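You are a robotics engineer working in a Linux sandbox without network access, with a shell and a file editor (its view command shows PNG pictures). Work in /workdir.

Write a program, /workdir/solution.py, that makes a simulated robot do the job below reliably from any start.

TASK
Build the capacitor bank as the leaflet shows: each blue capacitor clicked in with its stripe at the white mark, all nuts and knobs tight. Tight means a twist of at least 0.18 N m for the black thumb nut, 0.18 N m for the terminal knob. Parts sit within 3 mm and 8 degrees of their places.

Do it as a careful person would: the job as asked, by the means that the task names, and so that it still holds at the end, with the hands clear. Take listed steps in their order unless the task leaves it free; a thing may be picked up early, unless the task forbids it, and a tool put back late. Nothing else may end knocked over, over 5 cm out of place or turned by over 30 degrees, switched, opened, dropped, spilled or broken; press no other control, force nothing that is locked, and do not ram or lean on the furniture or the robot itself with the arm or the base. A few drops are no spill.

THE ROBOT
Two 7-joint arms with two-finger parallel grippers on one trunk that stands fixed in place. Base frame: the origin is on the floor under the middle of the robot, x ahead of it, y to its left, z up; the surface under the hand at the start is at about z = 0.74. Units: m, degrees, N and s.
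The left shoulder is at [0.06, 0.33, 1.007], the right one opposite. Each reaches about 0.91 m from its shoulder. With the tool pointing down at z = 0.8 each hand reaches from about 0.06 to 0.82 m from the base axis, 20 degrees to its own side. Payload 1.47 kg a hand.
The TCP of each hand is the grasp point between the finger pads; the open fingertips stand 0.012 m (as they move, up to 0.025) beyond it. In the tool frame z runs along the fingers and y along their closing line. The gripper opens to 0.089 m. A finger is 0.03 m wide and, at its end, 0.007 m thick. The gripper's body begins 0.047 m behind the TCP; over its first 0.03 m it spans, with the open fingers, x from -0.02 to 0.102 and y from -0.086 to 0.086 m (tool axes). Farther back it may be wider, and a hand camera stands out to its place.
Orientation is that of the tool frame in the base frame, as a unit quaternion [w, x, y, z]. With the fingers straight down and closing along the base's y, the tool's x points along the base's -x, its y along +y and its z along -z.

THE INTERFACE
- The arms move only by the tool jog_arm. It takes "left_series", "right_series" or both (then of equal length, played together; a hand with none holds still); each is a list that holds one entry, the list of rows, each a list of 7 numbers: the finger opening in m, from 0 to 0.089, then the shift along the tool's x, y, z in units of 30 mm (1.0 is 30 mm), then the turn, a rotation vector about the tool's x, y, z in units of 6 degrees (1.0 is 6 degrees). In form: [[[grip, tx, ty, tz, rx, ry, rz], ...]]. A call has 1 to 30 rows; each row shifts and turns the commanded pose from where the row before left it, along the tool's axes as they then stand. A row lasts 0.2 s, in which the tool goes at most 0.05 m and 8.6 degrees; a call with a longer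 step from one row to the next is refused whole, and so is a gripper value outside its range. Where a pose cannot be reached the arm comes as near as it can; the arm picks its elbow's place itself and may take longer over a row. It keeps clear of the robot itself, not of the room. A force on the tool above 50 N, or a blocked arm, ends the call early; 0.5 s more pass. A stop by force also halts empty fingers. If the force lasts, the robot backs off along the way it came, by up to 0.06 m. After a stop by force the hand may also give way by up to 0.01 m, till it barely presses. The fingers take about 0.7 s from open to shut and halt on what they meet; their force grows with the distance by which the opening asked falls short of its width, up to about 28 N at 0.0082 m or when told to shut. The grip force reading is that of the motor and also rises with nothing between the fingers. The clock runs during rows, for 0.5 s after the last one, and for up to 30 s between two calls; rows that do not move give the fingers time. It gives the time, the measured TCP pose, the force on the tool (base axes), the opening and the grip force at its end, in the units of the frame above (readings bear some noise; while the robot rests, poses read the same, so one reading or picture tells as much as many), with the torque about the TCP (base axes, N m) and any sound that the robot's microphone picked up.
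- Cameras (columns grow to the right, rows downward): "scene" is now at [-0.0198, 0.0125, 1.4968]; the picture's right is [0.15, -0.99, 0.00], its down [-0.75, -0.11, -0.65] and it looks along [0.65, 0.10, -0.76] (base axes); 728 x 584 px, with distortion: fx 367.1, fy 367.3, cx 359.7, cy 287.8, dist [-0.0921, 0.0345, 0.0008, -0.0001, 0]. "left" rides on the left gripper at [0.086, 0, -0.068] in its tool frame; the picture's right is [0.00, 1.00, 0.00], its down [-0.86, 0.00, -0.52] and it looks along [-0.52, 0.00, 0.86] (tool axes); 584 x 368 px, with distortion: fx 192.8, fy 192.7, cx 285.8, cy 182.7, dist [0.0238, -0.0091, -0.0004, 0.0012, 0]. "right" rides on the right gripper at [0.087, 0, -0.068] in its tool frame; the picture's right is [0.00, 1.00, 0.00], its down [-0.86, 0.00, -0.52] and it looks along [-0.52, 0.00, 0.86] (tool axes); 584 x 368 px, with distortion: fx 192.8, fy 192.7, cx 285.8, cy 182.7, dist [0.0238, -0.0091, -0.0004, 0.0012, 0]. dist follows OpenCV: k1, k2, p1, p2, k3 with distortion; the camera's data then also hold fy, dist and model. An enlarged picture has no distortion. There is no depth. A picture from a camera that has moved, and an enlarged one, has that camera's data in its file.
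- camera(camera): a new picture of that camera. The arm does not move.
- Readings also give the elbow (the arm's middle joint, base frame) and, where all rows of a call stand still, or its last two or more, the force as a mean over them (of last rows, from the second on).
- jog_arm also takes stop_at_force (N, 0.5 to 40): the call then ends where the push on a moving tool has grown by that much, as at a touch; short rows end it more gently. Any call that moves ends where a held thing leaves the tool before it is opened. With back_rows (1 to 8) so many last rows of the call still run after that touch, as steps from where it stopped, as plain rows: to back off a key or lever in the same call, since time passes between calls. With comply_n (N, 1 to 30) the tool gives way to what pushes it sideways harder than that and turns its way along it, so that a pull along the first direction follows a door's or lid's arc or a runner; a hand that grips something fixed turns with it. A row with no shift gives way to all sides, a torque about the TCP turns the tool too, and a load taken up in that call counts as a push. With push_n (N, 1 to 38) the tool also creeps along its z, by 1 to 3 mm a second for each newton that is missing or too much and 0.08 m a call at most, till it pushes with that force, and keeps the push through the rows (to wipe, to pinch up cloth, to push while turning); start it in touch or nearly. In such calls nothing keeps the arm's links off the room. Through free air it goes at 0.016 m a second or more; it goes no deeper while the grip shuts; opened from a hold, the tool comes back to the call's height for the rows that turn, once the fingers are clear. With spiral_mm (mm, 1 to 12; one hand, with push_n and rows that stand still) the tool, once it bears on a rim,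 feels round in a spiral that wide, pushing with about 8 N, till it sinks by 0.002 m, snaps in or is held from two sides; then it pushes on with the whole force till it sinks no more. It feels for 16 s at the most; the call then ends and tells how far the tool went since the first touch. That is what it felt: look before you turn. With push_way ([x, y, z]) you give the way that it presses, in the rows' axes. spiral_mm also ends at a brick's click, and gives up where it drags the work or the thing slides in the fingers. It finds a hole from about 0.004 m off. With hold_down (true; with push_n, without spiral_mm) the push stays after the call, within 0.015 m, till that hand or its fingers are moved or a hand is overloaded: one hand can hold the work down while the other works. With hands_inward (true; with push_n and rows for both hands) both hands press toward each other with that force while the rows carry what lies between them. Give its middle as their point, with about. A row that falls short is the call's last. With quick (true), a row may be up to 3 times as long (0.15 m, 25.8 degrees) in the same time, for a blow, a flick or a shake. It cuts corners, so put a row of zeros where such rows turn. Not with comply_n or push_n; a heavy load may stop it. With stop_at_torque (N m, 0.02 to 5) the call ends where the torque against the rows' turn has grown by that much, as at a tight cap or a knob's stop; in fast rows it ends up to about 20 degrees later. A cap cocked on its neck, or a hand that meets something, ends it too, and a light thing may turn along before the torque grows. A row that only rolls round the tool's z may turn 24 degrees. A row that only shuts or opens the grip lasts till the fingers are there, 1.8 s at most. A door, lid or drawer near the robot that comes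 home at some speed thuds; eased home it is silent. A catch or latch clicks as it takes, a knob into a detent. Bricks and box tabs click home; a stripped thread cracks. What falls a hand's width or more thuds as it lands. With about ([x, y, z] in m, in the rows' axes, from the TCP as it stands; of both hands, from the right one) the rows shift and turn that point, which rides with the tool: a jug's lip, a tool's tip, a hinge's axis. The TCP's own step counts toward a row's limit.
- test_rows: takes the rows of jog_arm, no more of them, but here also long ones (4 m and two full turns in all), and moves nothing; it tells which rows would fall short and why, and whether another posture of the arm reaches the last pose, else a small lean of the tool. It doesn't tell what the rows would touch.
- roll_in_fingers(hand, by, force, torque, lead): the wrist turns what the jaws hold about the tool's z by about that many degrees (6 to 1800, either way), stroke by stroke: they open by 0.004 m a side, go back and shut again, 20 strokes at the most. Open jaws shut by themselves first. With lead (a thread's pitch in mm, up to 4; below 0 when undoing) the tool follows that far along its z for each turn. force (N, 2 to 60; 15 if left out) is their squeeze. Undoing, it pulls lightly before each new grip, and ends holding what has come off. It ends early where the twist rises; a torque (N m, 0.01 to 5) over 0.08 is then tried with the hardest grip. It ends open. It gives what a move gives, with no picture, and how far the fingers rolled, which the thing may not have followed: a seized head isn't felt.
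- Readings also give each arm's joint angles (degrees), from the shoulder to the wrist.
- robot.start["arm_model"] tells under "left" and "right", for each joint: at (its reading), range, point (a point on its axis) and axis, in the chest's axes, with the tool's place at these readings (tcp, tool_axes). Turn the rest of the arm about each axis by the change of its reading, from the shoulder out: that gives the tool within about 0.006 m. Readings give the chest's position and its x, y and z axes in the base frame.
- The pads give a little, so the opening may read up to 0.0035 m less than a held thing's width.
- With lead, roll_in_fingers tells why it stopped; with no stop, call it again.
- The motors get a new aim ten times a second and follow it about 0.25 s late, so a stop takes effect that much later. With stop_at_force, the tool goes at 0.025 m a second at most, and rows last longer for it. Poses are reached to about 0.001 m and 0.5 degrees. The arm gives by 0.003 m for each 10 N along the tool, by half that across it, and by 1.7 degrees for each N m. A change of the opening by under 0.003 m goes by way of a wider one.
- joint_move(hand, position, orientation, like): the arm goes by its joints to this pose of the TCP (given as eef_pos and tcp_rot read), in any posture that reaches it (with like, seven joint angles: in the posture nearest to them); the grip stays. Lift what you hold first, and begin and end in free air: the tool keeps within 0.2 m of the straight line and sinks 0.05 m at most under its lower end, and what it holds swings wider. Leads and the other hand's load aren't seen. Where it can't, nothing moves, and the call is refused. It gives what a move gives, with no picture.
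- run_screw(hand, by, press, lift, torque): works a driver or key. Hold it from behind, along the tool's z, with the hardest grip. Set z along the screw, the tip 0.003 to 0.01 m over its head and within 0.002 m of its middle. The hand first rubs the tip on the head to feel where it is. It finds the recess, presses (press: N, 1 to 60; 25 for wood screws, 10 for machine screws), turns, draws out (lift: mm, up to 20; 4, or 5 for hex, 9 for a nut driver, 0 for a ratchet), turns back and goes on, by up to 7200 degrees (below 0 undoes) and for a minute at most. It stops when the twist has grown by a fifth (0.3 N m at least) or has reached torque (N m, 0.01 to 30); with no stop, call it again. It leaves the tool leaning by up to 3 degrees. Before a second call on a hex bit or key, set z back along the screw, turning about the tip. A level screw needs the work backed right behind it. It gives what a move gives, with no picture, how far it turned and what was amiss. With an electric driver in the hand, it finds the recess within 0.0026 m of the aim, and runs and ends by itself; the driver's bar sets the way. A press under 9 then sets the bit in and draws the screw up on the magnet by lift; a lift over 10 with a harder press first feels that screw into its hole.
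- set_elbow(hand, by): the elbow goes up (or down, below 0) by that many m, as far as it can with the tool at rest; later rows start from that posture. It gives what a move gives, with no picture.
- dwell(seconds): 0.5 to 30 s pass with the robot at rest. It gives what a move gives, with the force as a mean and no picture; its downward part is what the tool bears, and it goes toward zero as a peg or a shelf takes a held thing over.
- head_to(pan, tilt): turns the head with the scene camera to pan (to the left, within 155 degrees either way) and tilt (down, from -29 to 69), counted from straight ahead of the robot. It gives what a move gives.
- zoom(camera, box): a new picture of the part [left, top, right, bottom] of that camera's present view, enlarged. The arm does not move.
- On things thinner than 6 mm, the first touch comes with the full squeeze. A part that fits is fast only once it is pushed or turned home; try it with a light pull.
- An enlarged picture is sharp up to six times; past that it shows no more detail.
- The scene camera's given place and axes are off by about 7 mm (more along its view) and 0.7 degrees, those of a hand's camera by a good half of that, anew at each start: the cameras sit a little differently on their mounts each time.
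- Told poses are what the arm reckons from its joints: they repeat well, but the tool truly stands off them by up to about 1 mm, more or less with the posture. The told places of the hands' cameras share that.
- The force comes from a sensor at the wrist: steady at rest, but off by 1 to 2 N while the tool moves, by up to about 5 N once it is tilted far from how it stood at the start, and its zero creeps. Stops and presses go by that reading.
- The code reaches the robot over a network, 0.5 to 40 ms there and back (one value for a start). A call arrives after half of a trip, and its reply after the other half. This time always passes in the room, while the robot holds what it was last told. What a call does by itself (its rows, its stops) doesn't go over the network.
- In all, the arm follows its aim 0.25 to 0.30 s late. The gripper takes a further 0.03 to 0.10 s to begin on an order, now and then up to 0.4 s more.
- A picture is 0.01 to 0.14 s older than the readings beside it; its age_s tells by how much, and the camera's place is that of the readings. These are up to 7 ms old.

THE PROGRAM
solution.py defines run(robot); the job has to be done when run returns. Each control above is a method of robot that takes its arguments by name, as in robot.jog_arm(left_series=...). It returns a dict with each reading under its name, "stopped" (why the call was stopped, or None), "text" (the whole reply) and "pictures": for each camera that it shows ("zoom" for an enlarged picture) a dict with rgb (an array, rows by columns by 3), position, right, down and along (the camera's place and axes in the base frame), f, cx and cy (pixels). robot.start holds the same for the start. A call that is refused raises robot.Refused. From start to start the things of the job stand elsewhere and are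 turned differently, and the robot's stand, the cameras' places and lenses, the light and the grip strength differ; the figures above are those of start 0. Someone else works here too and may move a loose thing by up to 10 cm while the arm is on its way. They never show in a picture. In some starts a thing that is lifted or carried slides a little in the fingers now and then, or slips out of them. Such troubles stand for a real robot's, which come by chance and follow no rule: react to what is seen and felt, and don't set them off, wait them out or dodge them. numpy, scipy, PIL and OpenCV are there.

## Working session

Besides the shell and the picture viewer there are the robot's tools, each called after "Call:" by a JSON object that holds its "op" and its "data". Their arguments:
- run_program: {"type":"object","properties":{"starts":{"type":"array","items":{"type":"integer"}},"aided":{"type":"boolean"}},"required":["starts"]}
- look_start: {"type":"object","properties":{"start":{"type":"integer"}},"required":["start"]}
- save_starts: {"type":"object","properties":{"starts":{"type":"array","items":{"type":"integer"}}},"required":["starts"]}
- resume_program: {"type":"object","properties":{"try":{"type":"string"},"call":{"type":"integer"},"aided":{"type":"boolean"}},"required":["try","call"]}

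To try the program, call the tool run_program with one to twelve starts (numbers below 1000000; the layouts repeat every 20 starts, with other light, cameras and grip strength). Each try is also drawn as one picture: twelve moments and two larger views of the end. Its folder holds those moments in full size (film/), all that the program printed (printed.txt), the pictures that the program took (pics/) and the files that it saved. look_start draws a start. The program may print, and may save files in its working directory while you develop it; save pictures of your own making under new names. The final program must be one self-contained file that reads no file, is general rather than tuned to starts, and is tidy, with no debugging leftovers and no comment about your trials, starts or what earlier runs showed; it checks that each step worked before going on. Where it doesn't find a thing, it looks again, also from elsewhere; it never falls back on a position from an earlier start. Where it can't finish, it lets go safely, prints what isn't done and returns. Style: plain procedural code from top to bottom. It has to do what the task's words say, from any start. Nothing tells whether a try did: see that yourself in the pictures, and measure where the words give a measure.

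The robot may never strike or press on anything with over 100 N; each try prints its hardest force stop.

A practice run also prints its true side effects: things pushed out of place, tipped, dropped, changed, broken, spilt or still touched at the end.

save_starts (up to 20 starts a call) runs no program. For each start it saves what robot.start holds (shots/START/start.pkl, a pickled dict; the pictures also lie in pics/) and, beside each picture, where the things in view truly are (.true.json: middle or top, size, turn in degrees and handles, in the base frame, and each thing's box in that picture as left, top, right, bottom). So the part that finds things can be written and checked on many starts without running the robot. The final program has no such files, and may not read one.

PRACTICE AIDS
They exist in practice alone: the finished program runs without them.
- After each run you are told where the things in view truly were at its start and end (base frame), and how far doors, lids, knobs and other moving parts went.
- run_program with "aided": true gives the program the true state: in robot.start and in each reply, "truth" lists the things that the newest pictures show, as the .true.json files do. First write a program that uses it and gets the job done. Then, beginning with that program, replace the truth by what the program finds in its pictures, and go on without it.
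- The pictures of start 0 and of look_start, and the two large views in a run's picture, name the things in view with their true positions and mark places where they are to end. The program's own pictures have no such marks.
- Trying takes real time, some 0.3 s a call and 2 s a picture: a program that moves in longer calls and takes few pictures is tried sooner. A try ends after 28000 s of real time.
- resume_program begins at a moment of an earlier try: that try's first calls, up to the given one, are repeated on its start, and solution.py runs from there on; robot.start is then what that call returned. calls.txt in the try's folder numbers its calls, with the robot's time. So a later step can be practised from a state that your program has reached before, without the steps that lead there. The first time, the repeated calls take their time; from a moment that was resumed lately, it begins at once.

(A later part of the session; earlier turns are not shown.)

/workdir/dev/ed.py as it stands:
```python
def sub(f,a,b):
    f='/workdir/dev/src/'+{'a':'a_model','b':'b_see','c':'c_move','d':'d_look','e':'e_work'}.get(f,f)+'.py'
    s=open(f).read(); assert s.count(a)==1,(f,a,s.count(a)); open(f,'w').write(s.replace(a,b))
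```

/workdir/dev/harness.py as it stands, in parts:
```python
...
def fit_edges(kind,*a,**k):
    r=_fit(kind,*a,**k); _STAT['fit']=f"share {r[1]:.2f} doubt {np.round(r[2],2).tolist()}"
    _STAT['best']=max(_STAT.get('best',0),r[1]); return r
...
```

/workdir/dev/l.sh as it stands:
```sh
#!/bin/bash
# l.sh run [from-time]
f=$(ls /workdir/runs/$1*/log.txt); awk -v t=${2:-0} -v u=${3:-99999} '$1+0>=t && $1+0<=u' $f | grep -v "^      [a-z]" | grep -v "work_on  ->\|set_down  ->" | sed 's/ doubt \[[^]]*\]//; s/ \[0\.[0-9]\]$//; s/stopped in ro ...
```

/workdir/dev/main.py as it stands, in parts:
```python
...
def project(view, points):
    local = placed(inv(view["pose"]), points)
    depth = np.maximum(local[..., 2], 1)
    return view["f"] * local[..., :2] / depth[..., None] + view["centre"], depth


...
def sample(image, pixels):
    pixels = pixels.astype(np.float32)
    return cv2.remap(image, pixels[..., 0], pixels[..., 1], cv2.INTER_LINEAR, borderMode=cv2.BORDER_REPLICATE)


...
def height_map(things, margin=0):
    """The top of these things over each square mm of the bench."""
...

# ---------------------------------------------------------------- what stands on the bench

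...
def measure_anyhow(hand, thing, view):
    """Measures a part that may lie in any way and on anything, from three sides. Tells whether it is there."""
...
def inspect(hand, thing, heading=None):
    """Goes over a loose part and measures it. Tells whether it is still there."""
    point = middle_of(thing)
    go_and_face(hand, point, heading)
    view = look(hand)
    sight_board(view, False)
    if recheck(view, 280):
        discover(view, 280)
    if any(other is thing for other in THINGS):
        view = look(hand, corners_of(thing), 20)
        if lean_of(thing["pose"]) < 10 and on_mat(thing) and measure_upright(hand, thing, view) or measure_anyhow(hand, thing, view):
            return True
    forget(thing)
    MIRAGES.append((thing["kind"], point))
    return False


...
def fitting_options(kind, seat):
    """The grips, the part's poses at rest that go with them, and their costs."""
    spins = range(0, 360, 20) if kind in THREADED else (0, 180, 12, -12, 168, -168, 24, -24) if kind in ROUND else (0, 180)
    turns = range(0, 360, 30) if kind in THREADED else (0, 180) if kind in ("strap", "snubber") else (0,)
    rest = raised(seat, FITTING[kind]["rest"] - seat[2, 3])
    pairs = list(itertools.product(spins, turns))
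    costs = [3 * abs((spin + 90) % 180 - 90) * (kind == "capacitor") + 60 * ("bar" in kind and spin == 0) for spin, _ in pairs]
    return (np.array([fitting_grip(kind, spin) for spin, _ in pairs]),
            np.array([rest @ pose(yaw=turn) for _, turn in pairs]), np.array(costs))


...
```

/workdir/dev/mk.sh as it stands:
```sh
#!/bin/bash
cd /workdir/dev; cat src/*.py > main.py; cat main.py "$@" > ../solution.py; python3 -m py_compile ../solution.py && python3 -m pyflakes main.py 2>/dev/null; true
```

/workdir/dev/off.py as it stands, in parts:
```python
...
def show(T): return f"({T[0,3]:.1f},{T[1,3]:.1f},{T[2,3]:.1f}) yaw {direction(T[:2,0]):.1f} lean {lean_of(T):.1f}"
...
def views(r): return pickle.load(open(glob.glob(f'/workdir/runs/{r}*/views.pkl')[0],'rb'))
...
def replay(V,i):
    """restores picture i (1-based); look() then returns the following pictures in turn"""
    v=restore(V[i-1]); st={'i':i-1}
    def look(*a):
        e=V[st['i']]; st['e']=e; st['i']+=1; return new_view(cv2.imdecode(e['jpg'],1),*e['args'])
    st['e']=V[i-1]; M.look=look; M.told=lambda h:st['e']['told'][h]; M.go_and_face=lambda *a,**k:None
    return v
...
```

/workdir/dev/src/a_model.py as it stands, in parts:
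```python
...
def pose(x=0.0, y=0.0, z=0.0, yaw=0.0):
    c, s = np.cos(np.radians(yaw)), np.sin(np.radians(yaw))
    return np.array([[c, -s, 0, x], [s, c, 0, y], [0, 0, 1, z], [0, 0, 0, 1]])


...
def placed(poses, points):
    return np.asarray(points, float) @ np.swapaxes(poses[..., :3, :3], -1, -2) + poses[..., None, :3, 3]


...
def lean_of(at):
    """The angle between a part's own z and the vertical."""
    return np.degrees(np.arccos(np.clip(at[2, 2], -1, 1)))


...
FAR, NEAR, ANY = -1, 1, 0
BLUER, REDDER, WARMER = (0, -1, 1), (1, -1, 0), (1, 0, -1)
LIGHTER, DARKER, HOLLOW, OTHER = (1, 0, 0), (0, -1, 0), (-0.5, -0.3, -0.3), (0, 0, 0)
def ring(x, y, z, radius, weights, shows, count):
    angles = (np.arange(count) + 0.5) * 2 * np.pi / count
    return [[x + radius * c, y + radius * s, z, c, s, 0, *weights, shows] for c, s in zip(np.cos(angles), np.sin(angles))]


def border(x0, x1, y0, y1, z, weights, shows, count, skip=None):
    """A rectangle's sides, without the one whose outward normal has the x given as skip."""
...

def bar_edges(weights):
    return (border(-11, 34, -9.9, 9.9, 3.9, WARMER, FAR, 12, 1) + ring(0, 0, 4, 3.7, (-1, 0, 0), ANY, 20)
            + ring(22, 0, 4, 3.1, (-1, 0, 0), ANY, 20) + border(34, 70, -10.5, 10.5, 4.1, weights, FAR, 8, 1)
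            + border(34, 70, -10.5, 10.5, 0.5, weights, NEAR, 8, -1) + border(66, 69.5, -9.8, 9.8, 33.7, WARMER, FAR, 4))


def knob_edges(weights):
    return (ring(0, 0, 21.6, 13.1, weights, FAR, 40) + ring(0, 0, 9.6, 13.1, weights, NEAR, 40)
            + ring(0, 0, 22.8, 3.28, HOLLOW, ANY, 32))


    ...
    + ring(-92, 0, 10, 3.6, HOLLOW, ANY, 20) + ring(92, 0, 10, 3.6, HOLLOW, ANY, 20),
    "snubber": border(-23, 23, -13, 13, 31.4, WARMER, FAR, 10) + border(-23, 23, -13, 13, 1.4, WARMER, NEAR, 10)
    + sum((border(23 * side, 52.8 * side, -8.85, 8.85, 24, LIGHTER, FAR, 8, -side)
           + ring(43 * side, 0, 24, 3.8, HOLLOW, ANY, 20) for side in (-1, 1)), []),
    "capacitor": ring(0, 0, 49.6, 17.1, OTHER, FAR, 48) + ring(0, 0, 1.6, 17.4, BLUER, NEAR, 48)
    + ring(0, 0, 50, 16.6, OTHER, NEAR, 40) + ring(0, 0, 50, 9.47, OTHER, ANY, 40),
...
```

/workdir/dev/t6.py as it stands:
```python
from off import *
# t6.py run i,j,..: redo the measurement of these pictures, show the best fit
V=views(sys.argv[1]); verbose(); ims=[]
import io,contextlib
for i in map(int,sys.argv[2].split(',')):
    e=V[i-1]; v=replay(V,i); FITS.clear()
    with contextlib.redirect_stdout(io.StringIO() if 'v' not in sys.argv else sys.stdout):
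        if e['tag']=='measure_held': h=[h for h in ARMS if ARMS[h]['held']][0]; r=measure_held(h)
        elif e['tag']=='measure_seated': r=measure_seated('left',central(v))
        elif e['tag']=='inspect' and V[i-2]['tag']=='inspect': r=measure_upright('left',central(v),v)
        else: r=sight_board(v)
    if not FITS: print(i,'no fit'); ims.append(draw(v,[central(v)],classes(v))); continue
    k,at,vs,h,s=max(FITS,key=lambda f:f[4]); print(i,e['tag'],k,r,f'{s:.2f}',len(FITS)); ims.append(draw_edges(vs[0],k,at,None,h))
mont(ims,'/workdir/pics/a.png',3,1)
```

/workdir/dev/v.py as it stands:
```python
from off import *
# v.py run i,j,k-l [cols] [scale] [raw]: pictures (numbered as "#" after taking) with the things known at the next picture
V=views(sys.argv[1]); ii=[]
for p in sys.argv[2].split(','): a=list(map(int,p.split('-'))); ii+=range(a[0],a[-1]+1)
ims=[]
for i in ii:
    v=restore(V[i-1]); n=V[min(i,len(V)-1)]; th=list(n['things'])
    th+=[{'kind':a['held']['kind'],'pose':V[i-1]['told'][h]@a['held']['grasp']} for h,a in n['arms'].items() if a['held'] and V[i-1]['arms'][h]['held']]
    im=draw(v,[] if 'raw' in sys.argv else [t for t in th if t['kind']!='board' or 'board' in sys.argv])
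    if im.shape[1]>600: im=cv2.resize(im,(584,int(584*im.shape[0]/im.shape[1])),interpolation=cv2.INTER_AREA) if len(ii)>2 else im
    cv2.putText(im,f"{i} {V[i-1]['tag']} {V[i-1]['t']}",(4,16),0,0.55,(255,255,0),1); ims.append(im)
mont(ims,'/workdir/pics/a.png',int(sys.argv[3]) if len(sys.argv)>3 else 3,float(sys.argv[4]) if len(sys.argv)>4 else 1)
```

View /workdir/pics/a.png

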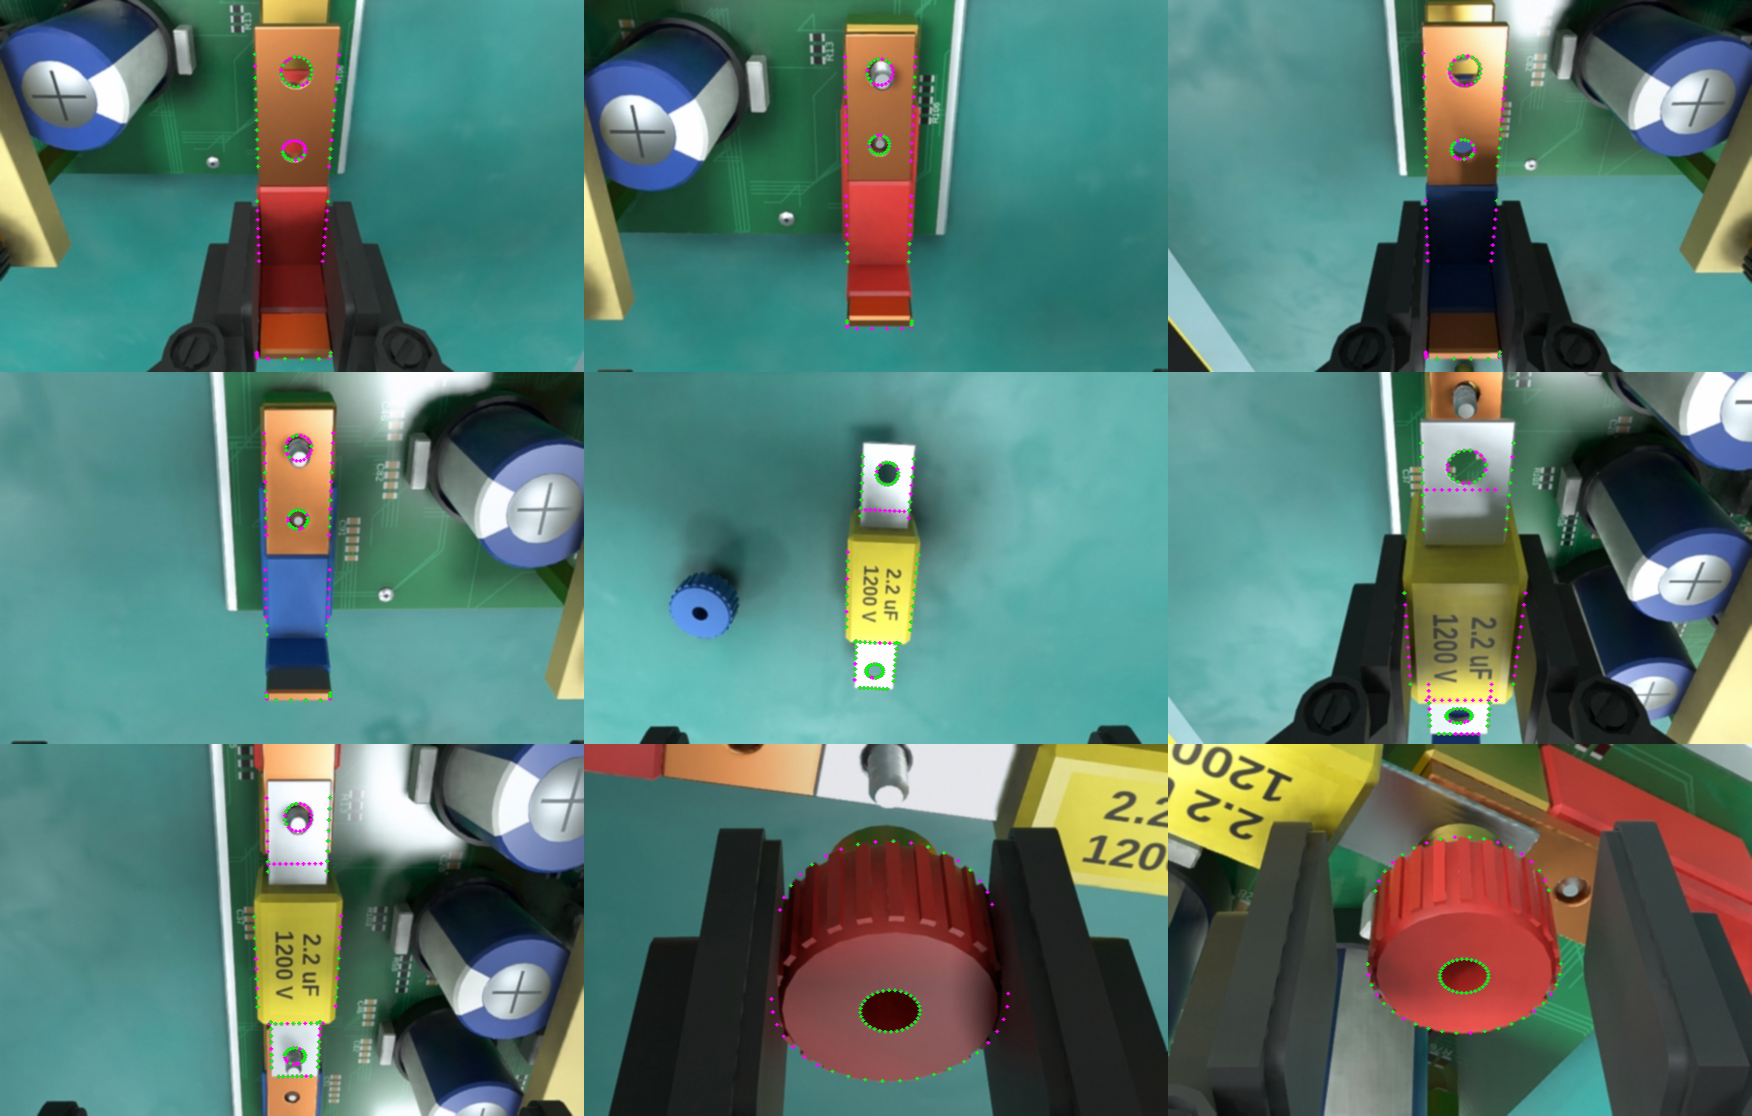

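```bash
cd /workdir/dev; python3 - <<'E'
from ed import sub
s=open('src/a_model.py').read()
a=s.index('def bar_edges'); b=s.index('def knob_edges')
s=s[:a]+'''def bar_edges(weights):
    return (border(-11, 34, -9.85, 9.85, 4, OTHER, ANY, 12) + ring(0, 0, 4, 3.7, OTHER, ANY, 20) + ring(22, 0, 4, 3.1, OTHER, ANY, 16)
            + border(34, 70, -10.5, 10.5, 4.1, weights, FAR, 4, 1) + border(66, 69.5, -9.8, 9.8, 33.8, OTHER, FAR, 6))


'''+s[b:]
a=s.index('    "snubber": border('); b=s.index('    "capacitor": ring(')
s=s[:a]+'''    "snubber": border(-23, 23, -13, 13, 31.4, WARMER, FAR, 6)
    + sum((border(32 * side, 52.85 * side, -8.85, 8.85, 24, OTHER, ANY, 8, -side)
           + ring(43 * side, 0, 24, 3.8, OTHER, ANY, 20) for side in (-1, 1)), []),
'''+s[b:]
open('src/a_model.py','w').write(s)
sub('b','''# ---------------------------------------------------------------- what stands on the bench''','''def turned_to_label(view, at):
    """The snubber's pose turned so that the longer line of its label is at -y."""
    xs, ys = np.meshgrid(np.arange(-17, 17.1, 0.5), np.arange(-9, 9.1, 0.5))
    shade = sample(view["rgb"], project(view, placed(at, np.stack([xs, ys, np.full(xs.shape, 34)], -1)))[0])[..., 0]
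    ink = 1 - shade / cv2.morphologyEx(shade + 1, cv2.MORPH_CLOSE, np.ones((9, 9)))
    return at @ pose(yaw=180 * ((np.maximum(ink - 0.08, 0) * np.sign(ys) * xs ** 2).sum() > 0))


# ---------------------------------------------------------------- what stands on the bench''')
sub('d','''or measure_anyhow(hand, thing, view):
            return True''','''or measure_anyhow(hand, thing, view):
            if thing["kind"] == "snubber" and lean_of(thing["pose"]) < 10:
                thing["pose"] = turned_to_label(view, thing["pose"])
            return True''')
sub('e','''(0, 180) if kind in ("strap", "snubber") else (0,)''','''(0, 180) if kind == "strap" else (0,)''')
E
python3 t6.py 023 71,74,77,80,82,83,86,70,76
cat > t5.py <<'E'
from off import *
V=views('023')
for i in (82,83,86):
    v=replay(V,i)
    at=V[i-1]['told']['right']@V[i]['arms']['right']['held']['grasp'] if i==83 else [t for t in V[i-(i==82)]['things'] if t['kind']=='snubber'][0]['pose']
    at=fit_edges('snubber',at,[v],height_map([]),(2,2,.5,.5,.5,2))[0]
    xs, ys = np.meshgrid(np.arange(-17, 17.1, 0.5), np.arange(-9, 9.1, 0.5))
    shade = sample(v["rgb"], project(v, placed(at, np.stack([xs, ys, np.full(xs.shape, 34)], -1)))[0])[..., 0]
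    ink = np.maximum(1 - shade / cv2.morphologyEx(shade + 1, cv2.MORPH_CLOSE, np.ones((9, 9)))-.08,0)
    print(show(at),show(turned_to_label(v,at)),[(w*ink)[ys>0].sum()/(w*ink)[ys<0].sum() for w in (1,xs**2)])
E
python3 t5.py; ./mk.sh harness.py
```

```text
71 measure_held red bar True 0.69 8
74 measure_seated red bar [ 0.67 -0.16 -0.89 -0.02 -0.19  0.79] 0.60 3
77 measure_held blue bar True 0.71 8
80 measure_seated blue bar [-0.29  0.24  0.44  0.5   2.49 -0.16] 0.73 3
82 inspect snubber True 0.90 1
83 measure_held snubber True 0.65 8
86 measure_seated snubber [ 0.59 -1.27  1.41 -0.68 -1.37  0.05] 0.69 3
70 inspect red bar True 0.65 1
76 inspect blue bar True 0.76 1
(504.7,-304.6,0.1) yaw 107.5 lean 0.1 (504.7,-304.6,0.1) yaw -72.5 lean 0.1 [np.float32(1.2657313), np.float64(1.2992490331511017)]
(464.9,-46.4,52.7) yaw 83.6 lean 0.3 (464.9,-46.4,52.7) yaw 83.6 lean 0.3 [np.float32(1.1165228), np.float64(0.996668892180994)]
(466.2,-46.7,14.9) yaw 83.5 lean 0.2 (466.2,-46.7,14.9) yaw -96.5 lean 0.2 [np.float32(1.2612252), np.float64(1.310071085155728)]
```

Call:
{"op": "run_program", "data": {"starts": [0,2,3,4], "aided": true}}

```text
start 0: the program ran to its end; ended at 1262 s after 458 calls; force stops 0; side effects: none; picture: runs/024_start0/film.png
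truly, at the start (base frame, m): link board middle [0.617, 0.078, 0.781], turned -99.0 degrees; hold-down strap middle [0.45, 0.026, 0.745], turned -84.0 degrees; sleeved bus bar middle [0.478, 0.437, 0.757], turned -96.0 degrees; sleeved bus bar middle [0.475, -0.252, 0.757], turned 122.0 degrees; snubber capacitor middle [0.606, -0.188, 0.757], turned 96.0 degrees; link capacitor middle [0.671, 0.321, 0.765], turned -4.0 degrees; link capacitor middle [0.812, 0.374, 0.765], turned 93.0 degrees; link capacitor middle [0.76, 0.284, 0.765], turned 41.0 degrees; link capacitor middle [0.625, 0.254, 0.765], turned 129.0 degrees; link capacitor middle [0.528, 0.252, 0.765], turned 26.0 degrees; link capacitor middle [0.539, 0.344, 0.765], turned 57.0 degrees; black thumb nut middle [0.72, -0.095, 0.748], turned 118.0 degrees; terminal knob middle [0.813, -0.309, 0.751], turned -155.0 degrees; black thumb nut middle [0.767, -0.259, 0.748], turned 112.0 degrees; terminal knob middle [0.627, -0.293, 0.751], turned 136.0 degrees
truly, at the end (base frame, m): link board middle [0.616, 0.078, 0.781], turned -99.0 degrees; hold-down strap middle [0.642, 0.074, 0.809], turned -99.0 degrees; sleeved bus bar middle [0.559, 0.159, 0.791], turned 81.0 degrees; sleeved bus bar middle [0.537, 0.016, 0.791], turned -99.0 degrees; snubber capacitor middle [0.548, 0.088, 0.772], turned -99.0 degrees; link capacitor middle [0.619, 0.13, 0.779], turned -99.0 degrees; link capacitor middle [0.603, 0.027, 0.779], turned -99.0 degrees; link capacitor middle [0.672, 0.069, 0.779], turned -98.0 degrees; link capacitor middle [0.68, 0.121, 0.779], turned -99.0 degrees; link capacitor middle [0.664, 0.018, 0.779], turned -98.0 degrees; link capacitor middle [0.611, 0.079, 0.779], turned -99.0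 degrees; black thumb nut middle [0.656, 0.165, 0.822], turned 136.0 degrees; terminal knob middle [0.555, 0.131, 0.791], turned -134.0 degrees; black thumb nut middle [0.628, -0.017, 0.822], turned 88.0 degrees; terminal knob middle [0.542, 0.046, 0.791], turned 140.0 degrees
Setback: the fingers did not get the capacitor
The capacitor bank is built.
sim 1262.0 pics 116

start 2: the program ran to its end; ended at 367 s after 214 calls; force stops 0; side effects: none; picture: runs/024_start2/film.png
truly, at the start (base frame, m): link board middle [0.647, -0.085, 0.781], turned -92.0 degrees; hold-down strap middle [0.46, -0.258, 0.745], turned 104.0 degrees; sleeved bus bar middle [0.504, 0.217, 0.757], turned 140.0 degrees; sleeved bus bar middle [0.521, 0.112, 0.757], turned 83.0 degrees; snubber capacitor middle [0.57, -0.354, 0.757], turned 89.0 degrees; link capacitor middle [0.702, 0.083, 0.765], turned -88.0 degrees; link capacitor middle [0.711, 0.19, 0.765], turned -71.0 degrees; link capacitor middle [0.726, 0.274, 0.765], turned 93.0 degrees; link capacitor middle [0.488, -0.015, 0.765], turned 96.0 degrees; link capacitor middle [0.651, 0.221, 0.765], turned -78.0 degrees; link capacitor middle [0.565, 0.35, 0.765], turned -152.0 degrees; black thumb nut middle [0.671, -0.254, 0.748], turned -60.0 degrees; terminal knob middle [0.744, -0.451, 0.751], turned -144.0 degrees; black thumb nut middle [0.739, -0.257, 0.748], turned -79.0 degrees; terminal knob middle [0.652, -0.34, 0.751], turned -39.0 degrees
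truly, at the end (base frame, m): link board middle [0.634, -0.095, 0.781], turned -91.0 degrees; hold-down strap middle [0.46, -0.258, 0.745], turned 104.0 degrees; sleeved bus bar middle [0.504, 0.217, 0.757], turned 140.0 degrees; sleeved bus bar middle [0.521, 0.112, 0.757], turned 83.0 degrees; snubber capacitor middle [0.57, -0.354, 0.757], turned 89.0 degrees; link capacitor middle [0.692, -0.044, 0.779], turned -91.0 degrees; link capacitor middle [0.615, -0.529, 0.758], turned 70.0 degrees; link capacitor middle [0.726, 0.274, 0.765], turned 93.0 degrees; link capacitor middle [0.693, -0.091, 0.783], turned -83.0 degrees; link capacitor middle [0.651, 0.221, 0.765], turned -78.0 degrees; link capacitor middle [0.565, 0.35, 0.765], turned -152.0 degrees; black thumb nut middle [0.671, -0.254, 0.748], turned -60.0 degrees; terminal knob middle [0.744, -0.451, 0.751], turned -144.0 degrees; black thumb nut middle [0.739, -0.257, 0.748], turned -79.0 degrees; terminal knob middle [0.652, -0.34, 0.751], turned -39.0 degrees
Setback: the fingers did not get the capacitor
Setback: the capacitor slipped out
given up
sim 367.0 pics 43

start 3: the program ran to its end; ended at 1101 s after 396 calls; force stops 0; side effects: none; picture: runs/024_start3/film.png
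truly, at the start (base frame, m): link board middle [0.661, -0.002, 0.781], turned -88.0 degrees; hold-down strap middle [0.521, 0.017, 0.745], turned -88.0 degrees; sleeved bus bar middle [0.453, -0.032, 0.757], turned -80.0 degrees; sleeved bus bar middle [0.504, -0.225, 0.757], turned 146.0 degrees; snubber capacitor middle [0.698, -0.258, 0.757], turned 25.0 degrees; link capacitor middle [0.675, 0.181, 0.765], turned 171.0 degrees; link capacitor middle [0.751, 0.299, 0.765], turned -88.0 degrees; link capacitor middle [0.791, 0.389, 0.765], turned -88.0 degrees; link capacitor middle [0.535, 0.165, 0.765], turned 168.0 degrees; link capacitor middle [0.661, 0.312, 0.765], turned -172.0 degrees; link capacitor middle [0.688, 0.478, 0.765], turned -87.0 degrees; black thumb nut middle [0.624, -0.193, 0.748], turned -87.0 degrees; terminal knob middle [0.7, -0.387, 0.751], turned 77.0 degrees; black thumb nut middle [0.708, -0.168, 0.748], turned 32.0 degrees; terminal knob middle [0.69, -0.455, 0.751], turned -40.0 degrees
truly, at the end (base frame, m): link board middle [0.57, 0.001, 0.781], turned -88.0 degrees; hold-down strap middle [0.596, 0.001, 0.809], turned -88.0 degrees; sleeved bus bar middle [0.5, 0.072, 0.791], turned 92.0 degrees; sleeved bus bar middle [0.505, -0.073, 0.791], turned -88.0 degrees; snubber capacitor middle [0.502, -0.001, 0.772], turned -88.0 degrees; link capacitor middle [0.626, 0.055, 0.779], turned -88.0 degrees; link capacitor middle [0.564, 0.053, 0.779], turned -88.0 degrees; link capacitor middle [0.565, 0.001, 0.779], turned -88.0 degrees; link capacitor middle [0.627, 0.003, 0.779], turned -89.0 degrees; link capacitor middle [0.629, -0.049, 0.779], turned -88.0 degrees; link capacitor middle [0.567, -0.051, 0.779], turned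 -88.0 degrees; black thumb nut middle [0.599, -0.09, 0.822], turned -107.0 degrees; terminal knob middle [0.501, 0.042, 0.791], turned 91.0 degrees; black thumb nut middle [0.593, 0.094, 0.822], turned 37.0 degrees; terminal knob middle [0.504, -0.044, 0.791], turned -35.0 degrees
The capacitor bank is built.
sim 1100.8 pics 110

start 4: the program ran to its end; ended at 1202 s after 440 calls; force stops 0; side effects: none; picture: runs/024_start4/film.png
truly, at the start (base frame, m): link board middle [0.631, 0.005, 0.781], turned -85.0 degrees; hold-down strap middle [0.463, 0.132, 0.745], turned 92.0 degrees; sleeved bus bar middle [0.635, 0.484, 0.757], turned -84.0 degrees; sleeved bus bar middle [0.714, -0.246, 0.757], turned -91.0 degrees; snubber capacitor middle [0.573, -0.246, 0.757], turned -73.0 degrees; link capacitor middle [0.696, 0.211, 0.765], turned 92.0 degrees; link capacitor middle [0.769, 0.251, 0.765], turned -159.0 degrees; link capacitor middle [0.844, 0.264, 0.765], turned -99.0 degrees; link capacitor middle [0.549, 0.196, 0.765], turned -99.0 degrees; link capacitor middle [0.709, 0.269, 0.765], turned -176.0 degrees; link capacitor middle [0.564, 0.319, 0.765], turned -67.0 degrees; black thumb nut middle [0.674, -0.165, 0.748], turned 77.0 degrees; terminal knob middle [0.608, -0.374, 0.751], turned 63.0 degrees; black thumb nut middle [0.714, -0.338, 0.748], turned 177.0 degrees; terminal knob middle [0.691, -0.389, 0.751], turned -65.0 degrees
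truly, at the end (base frame, m): link board middle [0.597, 0.052, 0.781], turned -85.0 degrees; hold-down strap middle [0.623, 0.054, 0.809], turned 95.0 degrees; sleeved bus bar middle [0.522, 0.117, 0.791], turned 95.0 degrees; sleeved bus bar middle [0.536, -0.027, 0.791], turned -85.0 degrees; snubber capacitor middle [0.529, 0.045, 0.772], turned -85.0 degrees; link capacitor middle [0.649, 0.109, 0.779], turned -84.0 degrees; link capacitor middle [0.592, 0.051, 0.779], turned -85.0 degrees; link capacitor middle [0.597, 0.0, 0.779], turned -85.0 degrees; link capacitor middle [0.654, 0.057, 0.779], turned -85.0 degrees; link capacitor middle [0.659, 0.005, 0.779], turned -85.0 degrees; link capacitor middle [0.587, 0.103, 0.779], turned -85.0 degrees; black thumb nut middle [0.614, 0.146, 0.822], turned 81.0 degrees; terminal knob middle [0.525, 0.088, 0.791], turned 73.0 degrees; black thumb nut middle [0.631, -0.037, 0.822], turned 167.0 degrees; terminal knob middle [0.533, 0.003, 0.791], turned -51.0 degrees
The capacitor bank is built.
sim 1201.7 pics 118
```

```bash
cd /workdir/runs; ls -d 02[4-9]*; for d in 024*; do echo == $d; grep -h "SETBACK\|REFUSED\|> slide_board\|out of reach\|> shift\|measure_anyhow\|calibrate" $d/log.txt | cut -c1-190; done
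```

```text
024_start0
024_start2
024_start3
024_start4
== 024_start0
   67.8 #  9 calibrate  -> None {'left': [-1.71, 0.73, -7.2, -0.06, -0.02, -0.22], 'right': [-1.31, -5.72, -3.53, -0.3, -0.13, -0.23]}(616.6,78.0,0.0|-99.1,0.0) TRUTH d=[-0.4, 0.0, 0.2] dyaw
   96.0 # 12 SETBACK the fingers did not get the capacitor
  119.7 # 21 > shift capacitor(761.0,283.2,0.0|40.0,0.0) (0.0,58.0,14.0|0.0,0.0)
  231.1 # 47 > shift capacitor(812.0,373.7,0.0|93.9,0.0) (52.0,-4.0,14.0|0.0,0.0)
  305.0 # 61 > shift nut(719.2,-94.8,0.0|42.2,0.0) (-92.0,27.0,74.0|0.0,0.0)
  518.7 # 71 > shift nut(766.5,-258.9,0.0|45.4,0.0) (92.0,27.0,74.0|0.0,0.0)
  811.4 # 99 > shift red knob(813.3,-309.0,0.0|-32.9,0.0) (-43.0,-67.0,39.0|0.0,0.0)
== 024_start2
   73.2 #  9 calibrate  -> None {'left': [-2.65, 1.2, 1.14, -0.29, -0.11, 0.17], 'right': [0.1, 1.76, -2.96, -0.81, -0.11, 0.07]}(646.0,-85.4,0.0|-92.0,0.0) TRUTH d=[-1.0, -0.4, 0.2] dyaw=-0
   81.5 # 10 > slide_board (626.0,-95.4,0.0|-92.0,0.0)
  112.6 # 14 > shift capacitor(701.9,81.7,-0.0|-87.3,0.0) (-52.0,58.0,14.0|0.0,0.0)
  199.1 # 28 > shift capacitor(711.1,188.5,-0.0|-71.5,0.0) (52.0,58.0,14.0|0.0,0.0)
  241.2 # 30 SETBACK the fingers did not get the capacitor
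  260.3 # 33 > shift capacitor(572.0,146.9,0.0|-21.0,0.0) (52.0,58.0,14.0|0.0,0.0)
  301.7 # 35 SETBACK the capacitor slipped out
  344.9 # 43 measure_anyhow right capacitor(660.3,-119.0,70.0|-18.4,169.0) view -> True  [1.2]
  344.9 # 43 > shift capacitor(660.3,-119.0,70.0|-18.4,169.0) (52.0,58.0,14.0|0.0,0.0)
== 024_start3
   73.2 #  9 calibrate  -> None {'left': [2.58, -3.24, 4.82, 0.18, -0.19, -0.03], 'right': [1.66, -3.59, 5.79, -0.5, 0.17, 0.3]}(659.7,-1.7,0.0|-88.2,0.0) TRUTH d=[-1.3, 0.3, 0.2] dyaw=-0.2 
   94.8 # 12 > shift strap(520.3,16.7,0.0|-88.2,0.0) (0.0,27.0,64.0|0.0,0.0) [board(569.7,-1.7,0.0|-88.2,0.0),board(614.7,-1.7,0.0|-88.2,0.0)]
  114.5 # 14 > shift red bar(446.8,-2.8,0.0|-79.4,0.0) (-43.0,-67.0,34.0|180.0,0.0) [board(569.7,-1.7,0.0|-88.2,0.0),board(614.7,-2.2,0.0|-88.2,0.0)]
  131.2 # 14 > slide_board (569.7,-1.7,0.0|-88.2,0.0)
  232.7 # 42 > shift capacitor(790.5,390.2,0.0|-88.7,0.0) (0.0,-4.0,14.0|0.0,0.0)
== 024_start4
   68.5 #  9 calibrate  -> None {'left': [0.01, 1.4, -17.7, -0.01, -0.21, 0.25], 'right': [2.04, -2.83, 1.61, -0.33, 0.05, 0.22]}(630.5,5.7,0.0|-85.3,0.0) TRUTH d=[-0.5, 0.7, 0.2] dyaw=-0.3 
   79.0 # 10 > slide_board (600.5,45.7,0.0|-85.3,0.0)
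  141.5 # 22 measure_anyhow left capacitor(548.1,196.2,0.5|-97.9,1.7) view -> True  [1.7]
  225.6 # 42 measure_anyhow left capacitor(769.3,251.2,0.0|-159.1,0.0) view -> True  [1.5]
  225.6 # 42 > shift capacitor(769.3,251.2,0.0|-159.1,0.0) (0.0,-4.0,14.0|0.0,0.0)
  271.9 # 50 > shift capacitor(843.4,265.9,-0.0|-99.5,0.0) (52.0,-4.0,14.0|0.0,0.0)
  339.4 # 64 > shift nut(674.6,-165.5,0.0|-150.7,0.0) (-92.0,27.0,74.0|0.0,0.0)
```

```bash
cd /workdir/dev; ./l.sh 024_start0 80 120 | grep -v joint_move; echo; ./l.sh 024_start2 196 | grep -v joint_move;  python3 v.py 024_start2 29,30,31,36,37,38,39,40,41,42,43 4 0.8
```

```text
   89.0 # 11 sight_board view False -> True (616.7,77.5,0|-99.1,0)share 0.65
   89.0 # 12 inspect left capacitor(625.4,253.6,0|128.4,0) -56.14 -> True  TRUTH d=[0.4, -0.4, 0.1] dyaw=-0.6 tilt=0 share 0.54
   93.7 # 12    jog F5 at (625.3,253.3,36|-51.4,179.7) F=[0.1, 0, 0.1] w=48.8 
   96.0 # 12 SETBACK the fingers did not get the capacitor
   97.0 # 12 > work_on capacitor (-52,58,14|0,0)
   98.2 # 13 sight_board view False -> True (616.3,77.5,0|-99.1,0)share 0.66
   98.2 # 13 recheck lost capacitor(625.4,253.6,0|128.4,0)
   98.2 # 13 discover capacitor(696.7,239.1,0|136.6,0)
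   98.2 # 13 inspect left capacitor(625.4,253.6,0|128.4,0) -51.60 -> False  TRUTH d=[-69.6, 14.6, 0.1] dyaw=0.4 tilt=0 share 0.66
   98.2 # 13 > work_on capacitor (-52,58,14|0,0)
   99.6 # 14 sight_board view False -> True (616.8,77.3,0|-99.1,0)share 0.67
   99.6 # 15 inspect left capacitor(695.5,238,-0|127.3,0) -43.45 -> True  TRUTH d=[0.5, -1, 0.0] dyaw=-0.7 tilt=0 share 0.61
  104.3 # 15    jog F5 at (695.5,238.1,36.2|-52.7,179.7) F=[0.4, -0.1, 0.1] w=48.8 
  105.8 # 15 take left capacitor(695.5,238,-0|127.3,0) (0,0,36.3|180,180) 35 14 -> None w=34.7
  110.7 # 16 measure_held left -> True [-1, -0.9, 35.6, -0.6, 0.1, 179.0]best 0.81 TRUTH d=[0.6, -0.5, 0.3] dyaw=-0.0 tilt=0
  110.7 # 17 sight_board view -> True (616.7,77.8,0|-99.2,0)share 0.56
  112.4 # 17    home_in off [-0.55, 0.23] miss [0.75, 0.43, -0.6]
  113.8 # 17    jog F14 at (681.7,121.3,49.9|80,179.7) F=[-2.5, 1.3, 8.2] w=34.7  {'heard': 'snap'}
  113.8 # 17 put_in left (-52,58,14|0,0) -> None under 14.3
  117.6 # 18 sight_board view -> True (616.9,77.7,0|-99.1,0)share 0.67
  117.6 # 19 measure_seated left capacitor(682.4,119.9,14|-99.1,0) -> [-0.19, 0.33, 0.65, -0.07, 0.43, -0.0] best 0.65
  117.6 # 19 > work_on capacitor (0,58,14|0,0)
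  119.7 # 20 sight_board view False -> True (616.7,77.7,0|-99.1,0)share 0.69
  119.7 # 21 inspect left capacitor(761,283.2,0|40,0) None -> True  TRUTH d=[1.1, -0.8, 0.1] dyaw=-1.0 tilt=0 share 0.59
  119.7 # 21 > shift capacitor(761,283.2,0|40,0) (0,58,14|0,0)
  119.7 # 21 arm_agrees left [(768.1,282.6,95.7|-5,170),(768.1,282.6,35.7|-5,170),(725,250,95.7|0,170),(725,250,35.7|0,170)] -> True 

  199.1 # 27 sight_board view False -> False (626.8,-94.4,0|-92.2,0)share 0.40
  199.1 # 28 inspect left capacitor(711.1,188.5,-0|-71.5,0) None -> True  TRUTH d=[0, -1.5, 0.0] dyaw=-0.5 tilt=0 share 0.53
  199.1 # 28 > shift capacitor(711.1,188.5,-0|-71.5,0) (52,58,14|0,0)
  199.1 # 28 arm_agrees left [(711.1,188.5,90.3|-11.5,180),(711.1,188.5,30.3|-11.5,180),(600,75,90.3|40,180),(600,75,30.3|40,180)] -> True 
  207.8 # 28    jog F5 at (710.7,188.8,30|-11.4,179.7) F=[-0.3, 0.1, 0.1] w=50.8 
  209.3 # 28 take left capacitor(711.1,188.5,-0|-71.5,0) (-0,-0,30.3|60,180) 35 16 -> None w=34.5
  209.3 # 28 > set_down left (600,75,30.3|40,180)
  213.6 # 28    jog F2.5 at (600.1,75,30.3|40,180) F=[-0.4, 0.3, 0.4] w=34.5 touch
  216.6 # 28 shift  -> None 
  216.6 # 28 > work_on capacitor (52,58,14|0,0)
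  232.7 # 29 sight_board view False -> True (626,-94.9,0|-92.1,0)share 0.65
  232.7 # 30 inspect right capacitor(600.1,75.1,-0|-19.4,0) 159.94 -> True  TRUTH d=[0, 0, 0.0] dyaw=0.6 tilt=0 share 0.60
  238.9 # 30    jog F5 at (599.8,75.7,36.7|160.4,179.8) F=[-0.1, 0.1, 0.1] w=48.4 
  241.2 # 30 SETBACK the fingers did not get the capacitor
  242.1 # 30 > work_on capacitor (52,58,14|0,0)
  244.2 # 31 sight_board view False -> True (625.9,-94.9,0|-92.1,0)share 0.62
  244.2 # 31 recheck lost capacitor(600.1,75.1,-0|-19.4,0)
  244.2 # 31 discover capacitor(571.8,148.9,0|-24,0)
  244.2 # 31 inspect right capacitor(600.1,75.1,-0|-19.4,0) 160.64 -> False  TRUTH d=[28, -73, 0.0] dyaw=1.6 tilt=0 share 0.62
  244.2 # 31 > work_on capacitor (52,58,14|0,0)
  260.3 # 32 sight_board view False -> True (627.3,-95.5,0|-91.8,0)share 0.53
  260.3 # 33 inspect left capacitor(572,146.9,0|-21,0) None -> True  TRUTH d=[0, -1.1, 0.1] dyaw=-0.0 tilt=0 share 0.62
  260.3 # 33 > shift capacitor(572,146.9,0|-21,0) (52,58,14|0,0)
  260.3 # 33 arm_agrees left [(577.6,144.8,94.3|-21,180),(577.6,144.8,34.3|-21,180),(600,75,94.3|-140,180),(600,75,34.3|-140,180)] -> True 
  268.1 # 33    jog F5 at (577.6,145.4,34.3|-21,179.9) F=[-0.3, 0.1, -0.2] w=50.4 
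  269.2 # 33 take left capacitor(572,146.9,0|-21,0) (6,0,34.3|0,180) 35 16 -> None w=34.8
  269.2 # 33 > set_down left (600,75,34.3|-140,180)
  274.4 # 33    jog F2.5 at (600.2,75,48.4|-139.9,179.8) F=[0.1, -0.2, -0.2] w=34.8 touch
  277.4 # 33 shift  -> None 
  277.4 # 33 > work_on capacitor (52,58,14|0,0)
  291.7 # 34 sight_board view False -> True (626.3,-94.5,0|-92.2,0)share 0.63
  291.7 # 35 inspect right capacitor(604.9,78.7,-0|-140.3,0) 40.07 -> True  TRUTH d=[-0.2, -0.3, 0.0] dyaw=0.7 tilt=0 share 0.76
  297.6 # 35    jog F5 at (605,78.7,36.4|39.9,179.9) F=[-0.3, 0.1, 0.4] w=48.8 
  298.8 # 35 take right capacitor(604.9,78.7,-0|-140.3,0) (0,0,36.3|180,180) 35 14 -> None w=34.8
  301.7 # 35    jog_arm {} at (682.4,-149.1,77.2|87.9,179.9) F=[-0.4, -0.5, 0.1] w=0.0  {'heard': 'pop'}
  301.7 # 35 SETBACK the capacitor slipped out
  302.4 # 35    jog_arm {} at (682,-149.4,77.4|87.7,179.8) F=[-0.3, -0.6, 0.1] w=0.0 the held thing left the tool
  303.3 # 35 > search_bench False
  306.8 # 36 sight_board view False -> True (632.4,-94.5,0|-91.2,0)share 0.49
  306.8 # 36 sight_board view -> True (632.4,-94.5,0|-91.2,0)share 0.49
  306.8 # 36 discover 
  314.4 # 37 discover 
  314.4 # 37 survey  -> None {'capacitor': 1} [2.2]
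  323.1 # 38 sight_board view -> True (632.4,-94.4,0|-91.2,0)share 0.63
  323.1 # 38 discover 
  328.6 # 39 sight_board view -> True (631.8,-94.9,0|-91.2,0)share 0.59
  328.6 # 39 discover capacitor(646.1,-102.3,90.3|-34.8,126.5)
  328.6 # 39 search_bench  -> None {} [4.9]
  328.6 # 39 > work_on capacitor (52,58,14|0,0)
  331.1 # 40 sight_board view False -> True (632.3,-94.9,0|-91.1,0)share 0.65
  344.9 # 43 measure_anyhow right capacitor(660.3,-119,70|-18.4,169) view -> True  [1.2]
  344.9 # 43 inspect right capacitor(660.3,-119,70|-18.4,169) None -> True  TRUTH d=[0.1, -2.2, 6.4] dyaw=66.6 tilt=0 share 0.65 [1.4]
  344.9 # 43 > shift capacitor(660.3,-119,70|-18.4,169) (52,58,14|0,0)
  344.9 # 43 arm_agrees right [(654.1,-131.1,114.3|-117.2,161),(654.1,-131.1,54.3|-117.2,161),(600,-525,87.8|-20,120),(600,-525,27.8|-20,120)] -> True 
  353.8 # 43    jog F5 at (654.4,-130.6,54|-117,160.9) F=[-0.3, 0.2, 0.2] w=50.8 
  354.9 # 43 take right capacitor(660.3,-119,70|-18.4,169) (-1.6,10.2,18|98.9,30) 35 16 -> None w=34.5
  354.9 # 43 > set_down right (600,-525,27.8|-20,120)
  361.0 # 43    jog F2.5 at (601.4,-524.2,36.6|-19.9,120) F=[-0.5, 0.2, 0.3] w=34.5 touch
  367.0 # 43 shift  -> None 
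  367.0 # 43 END
```

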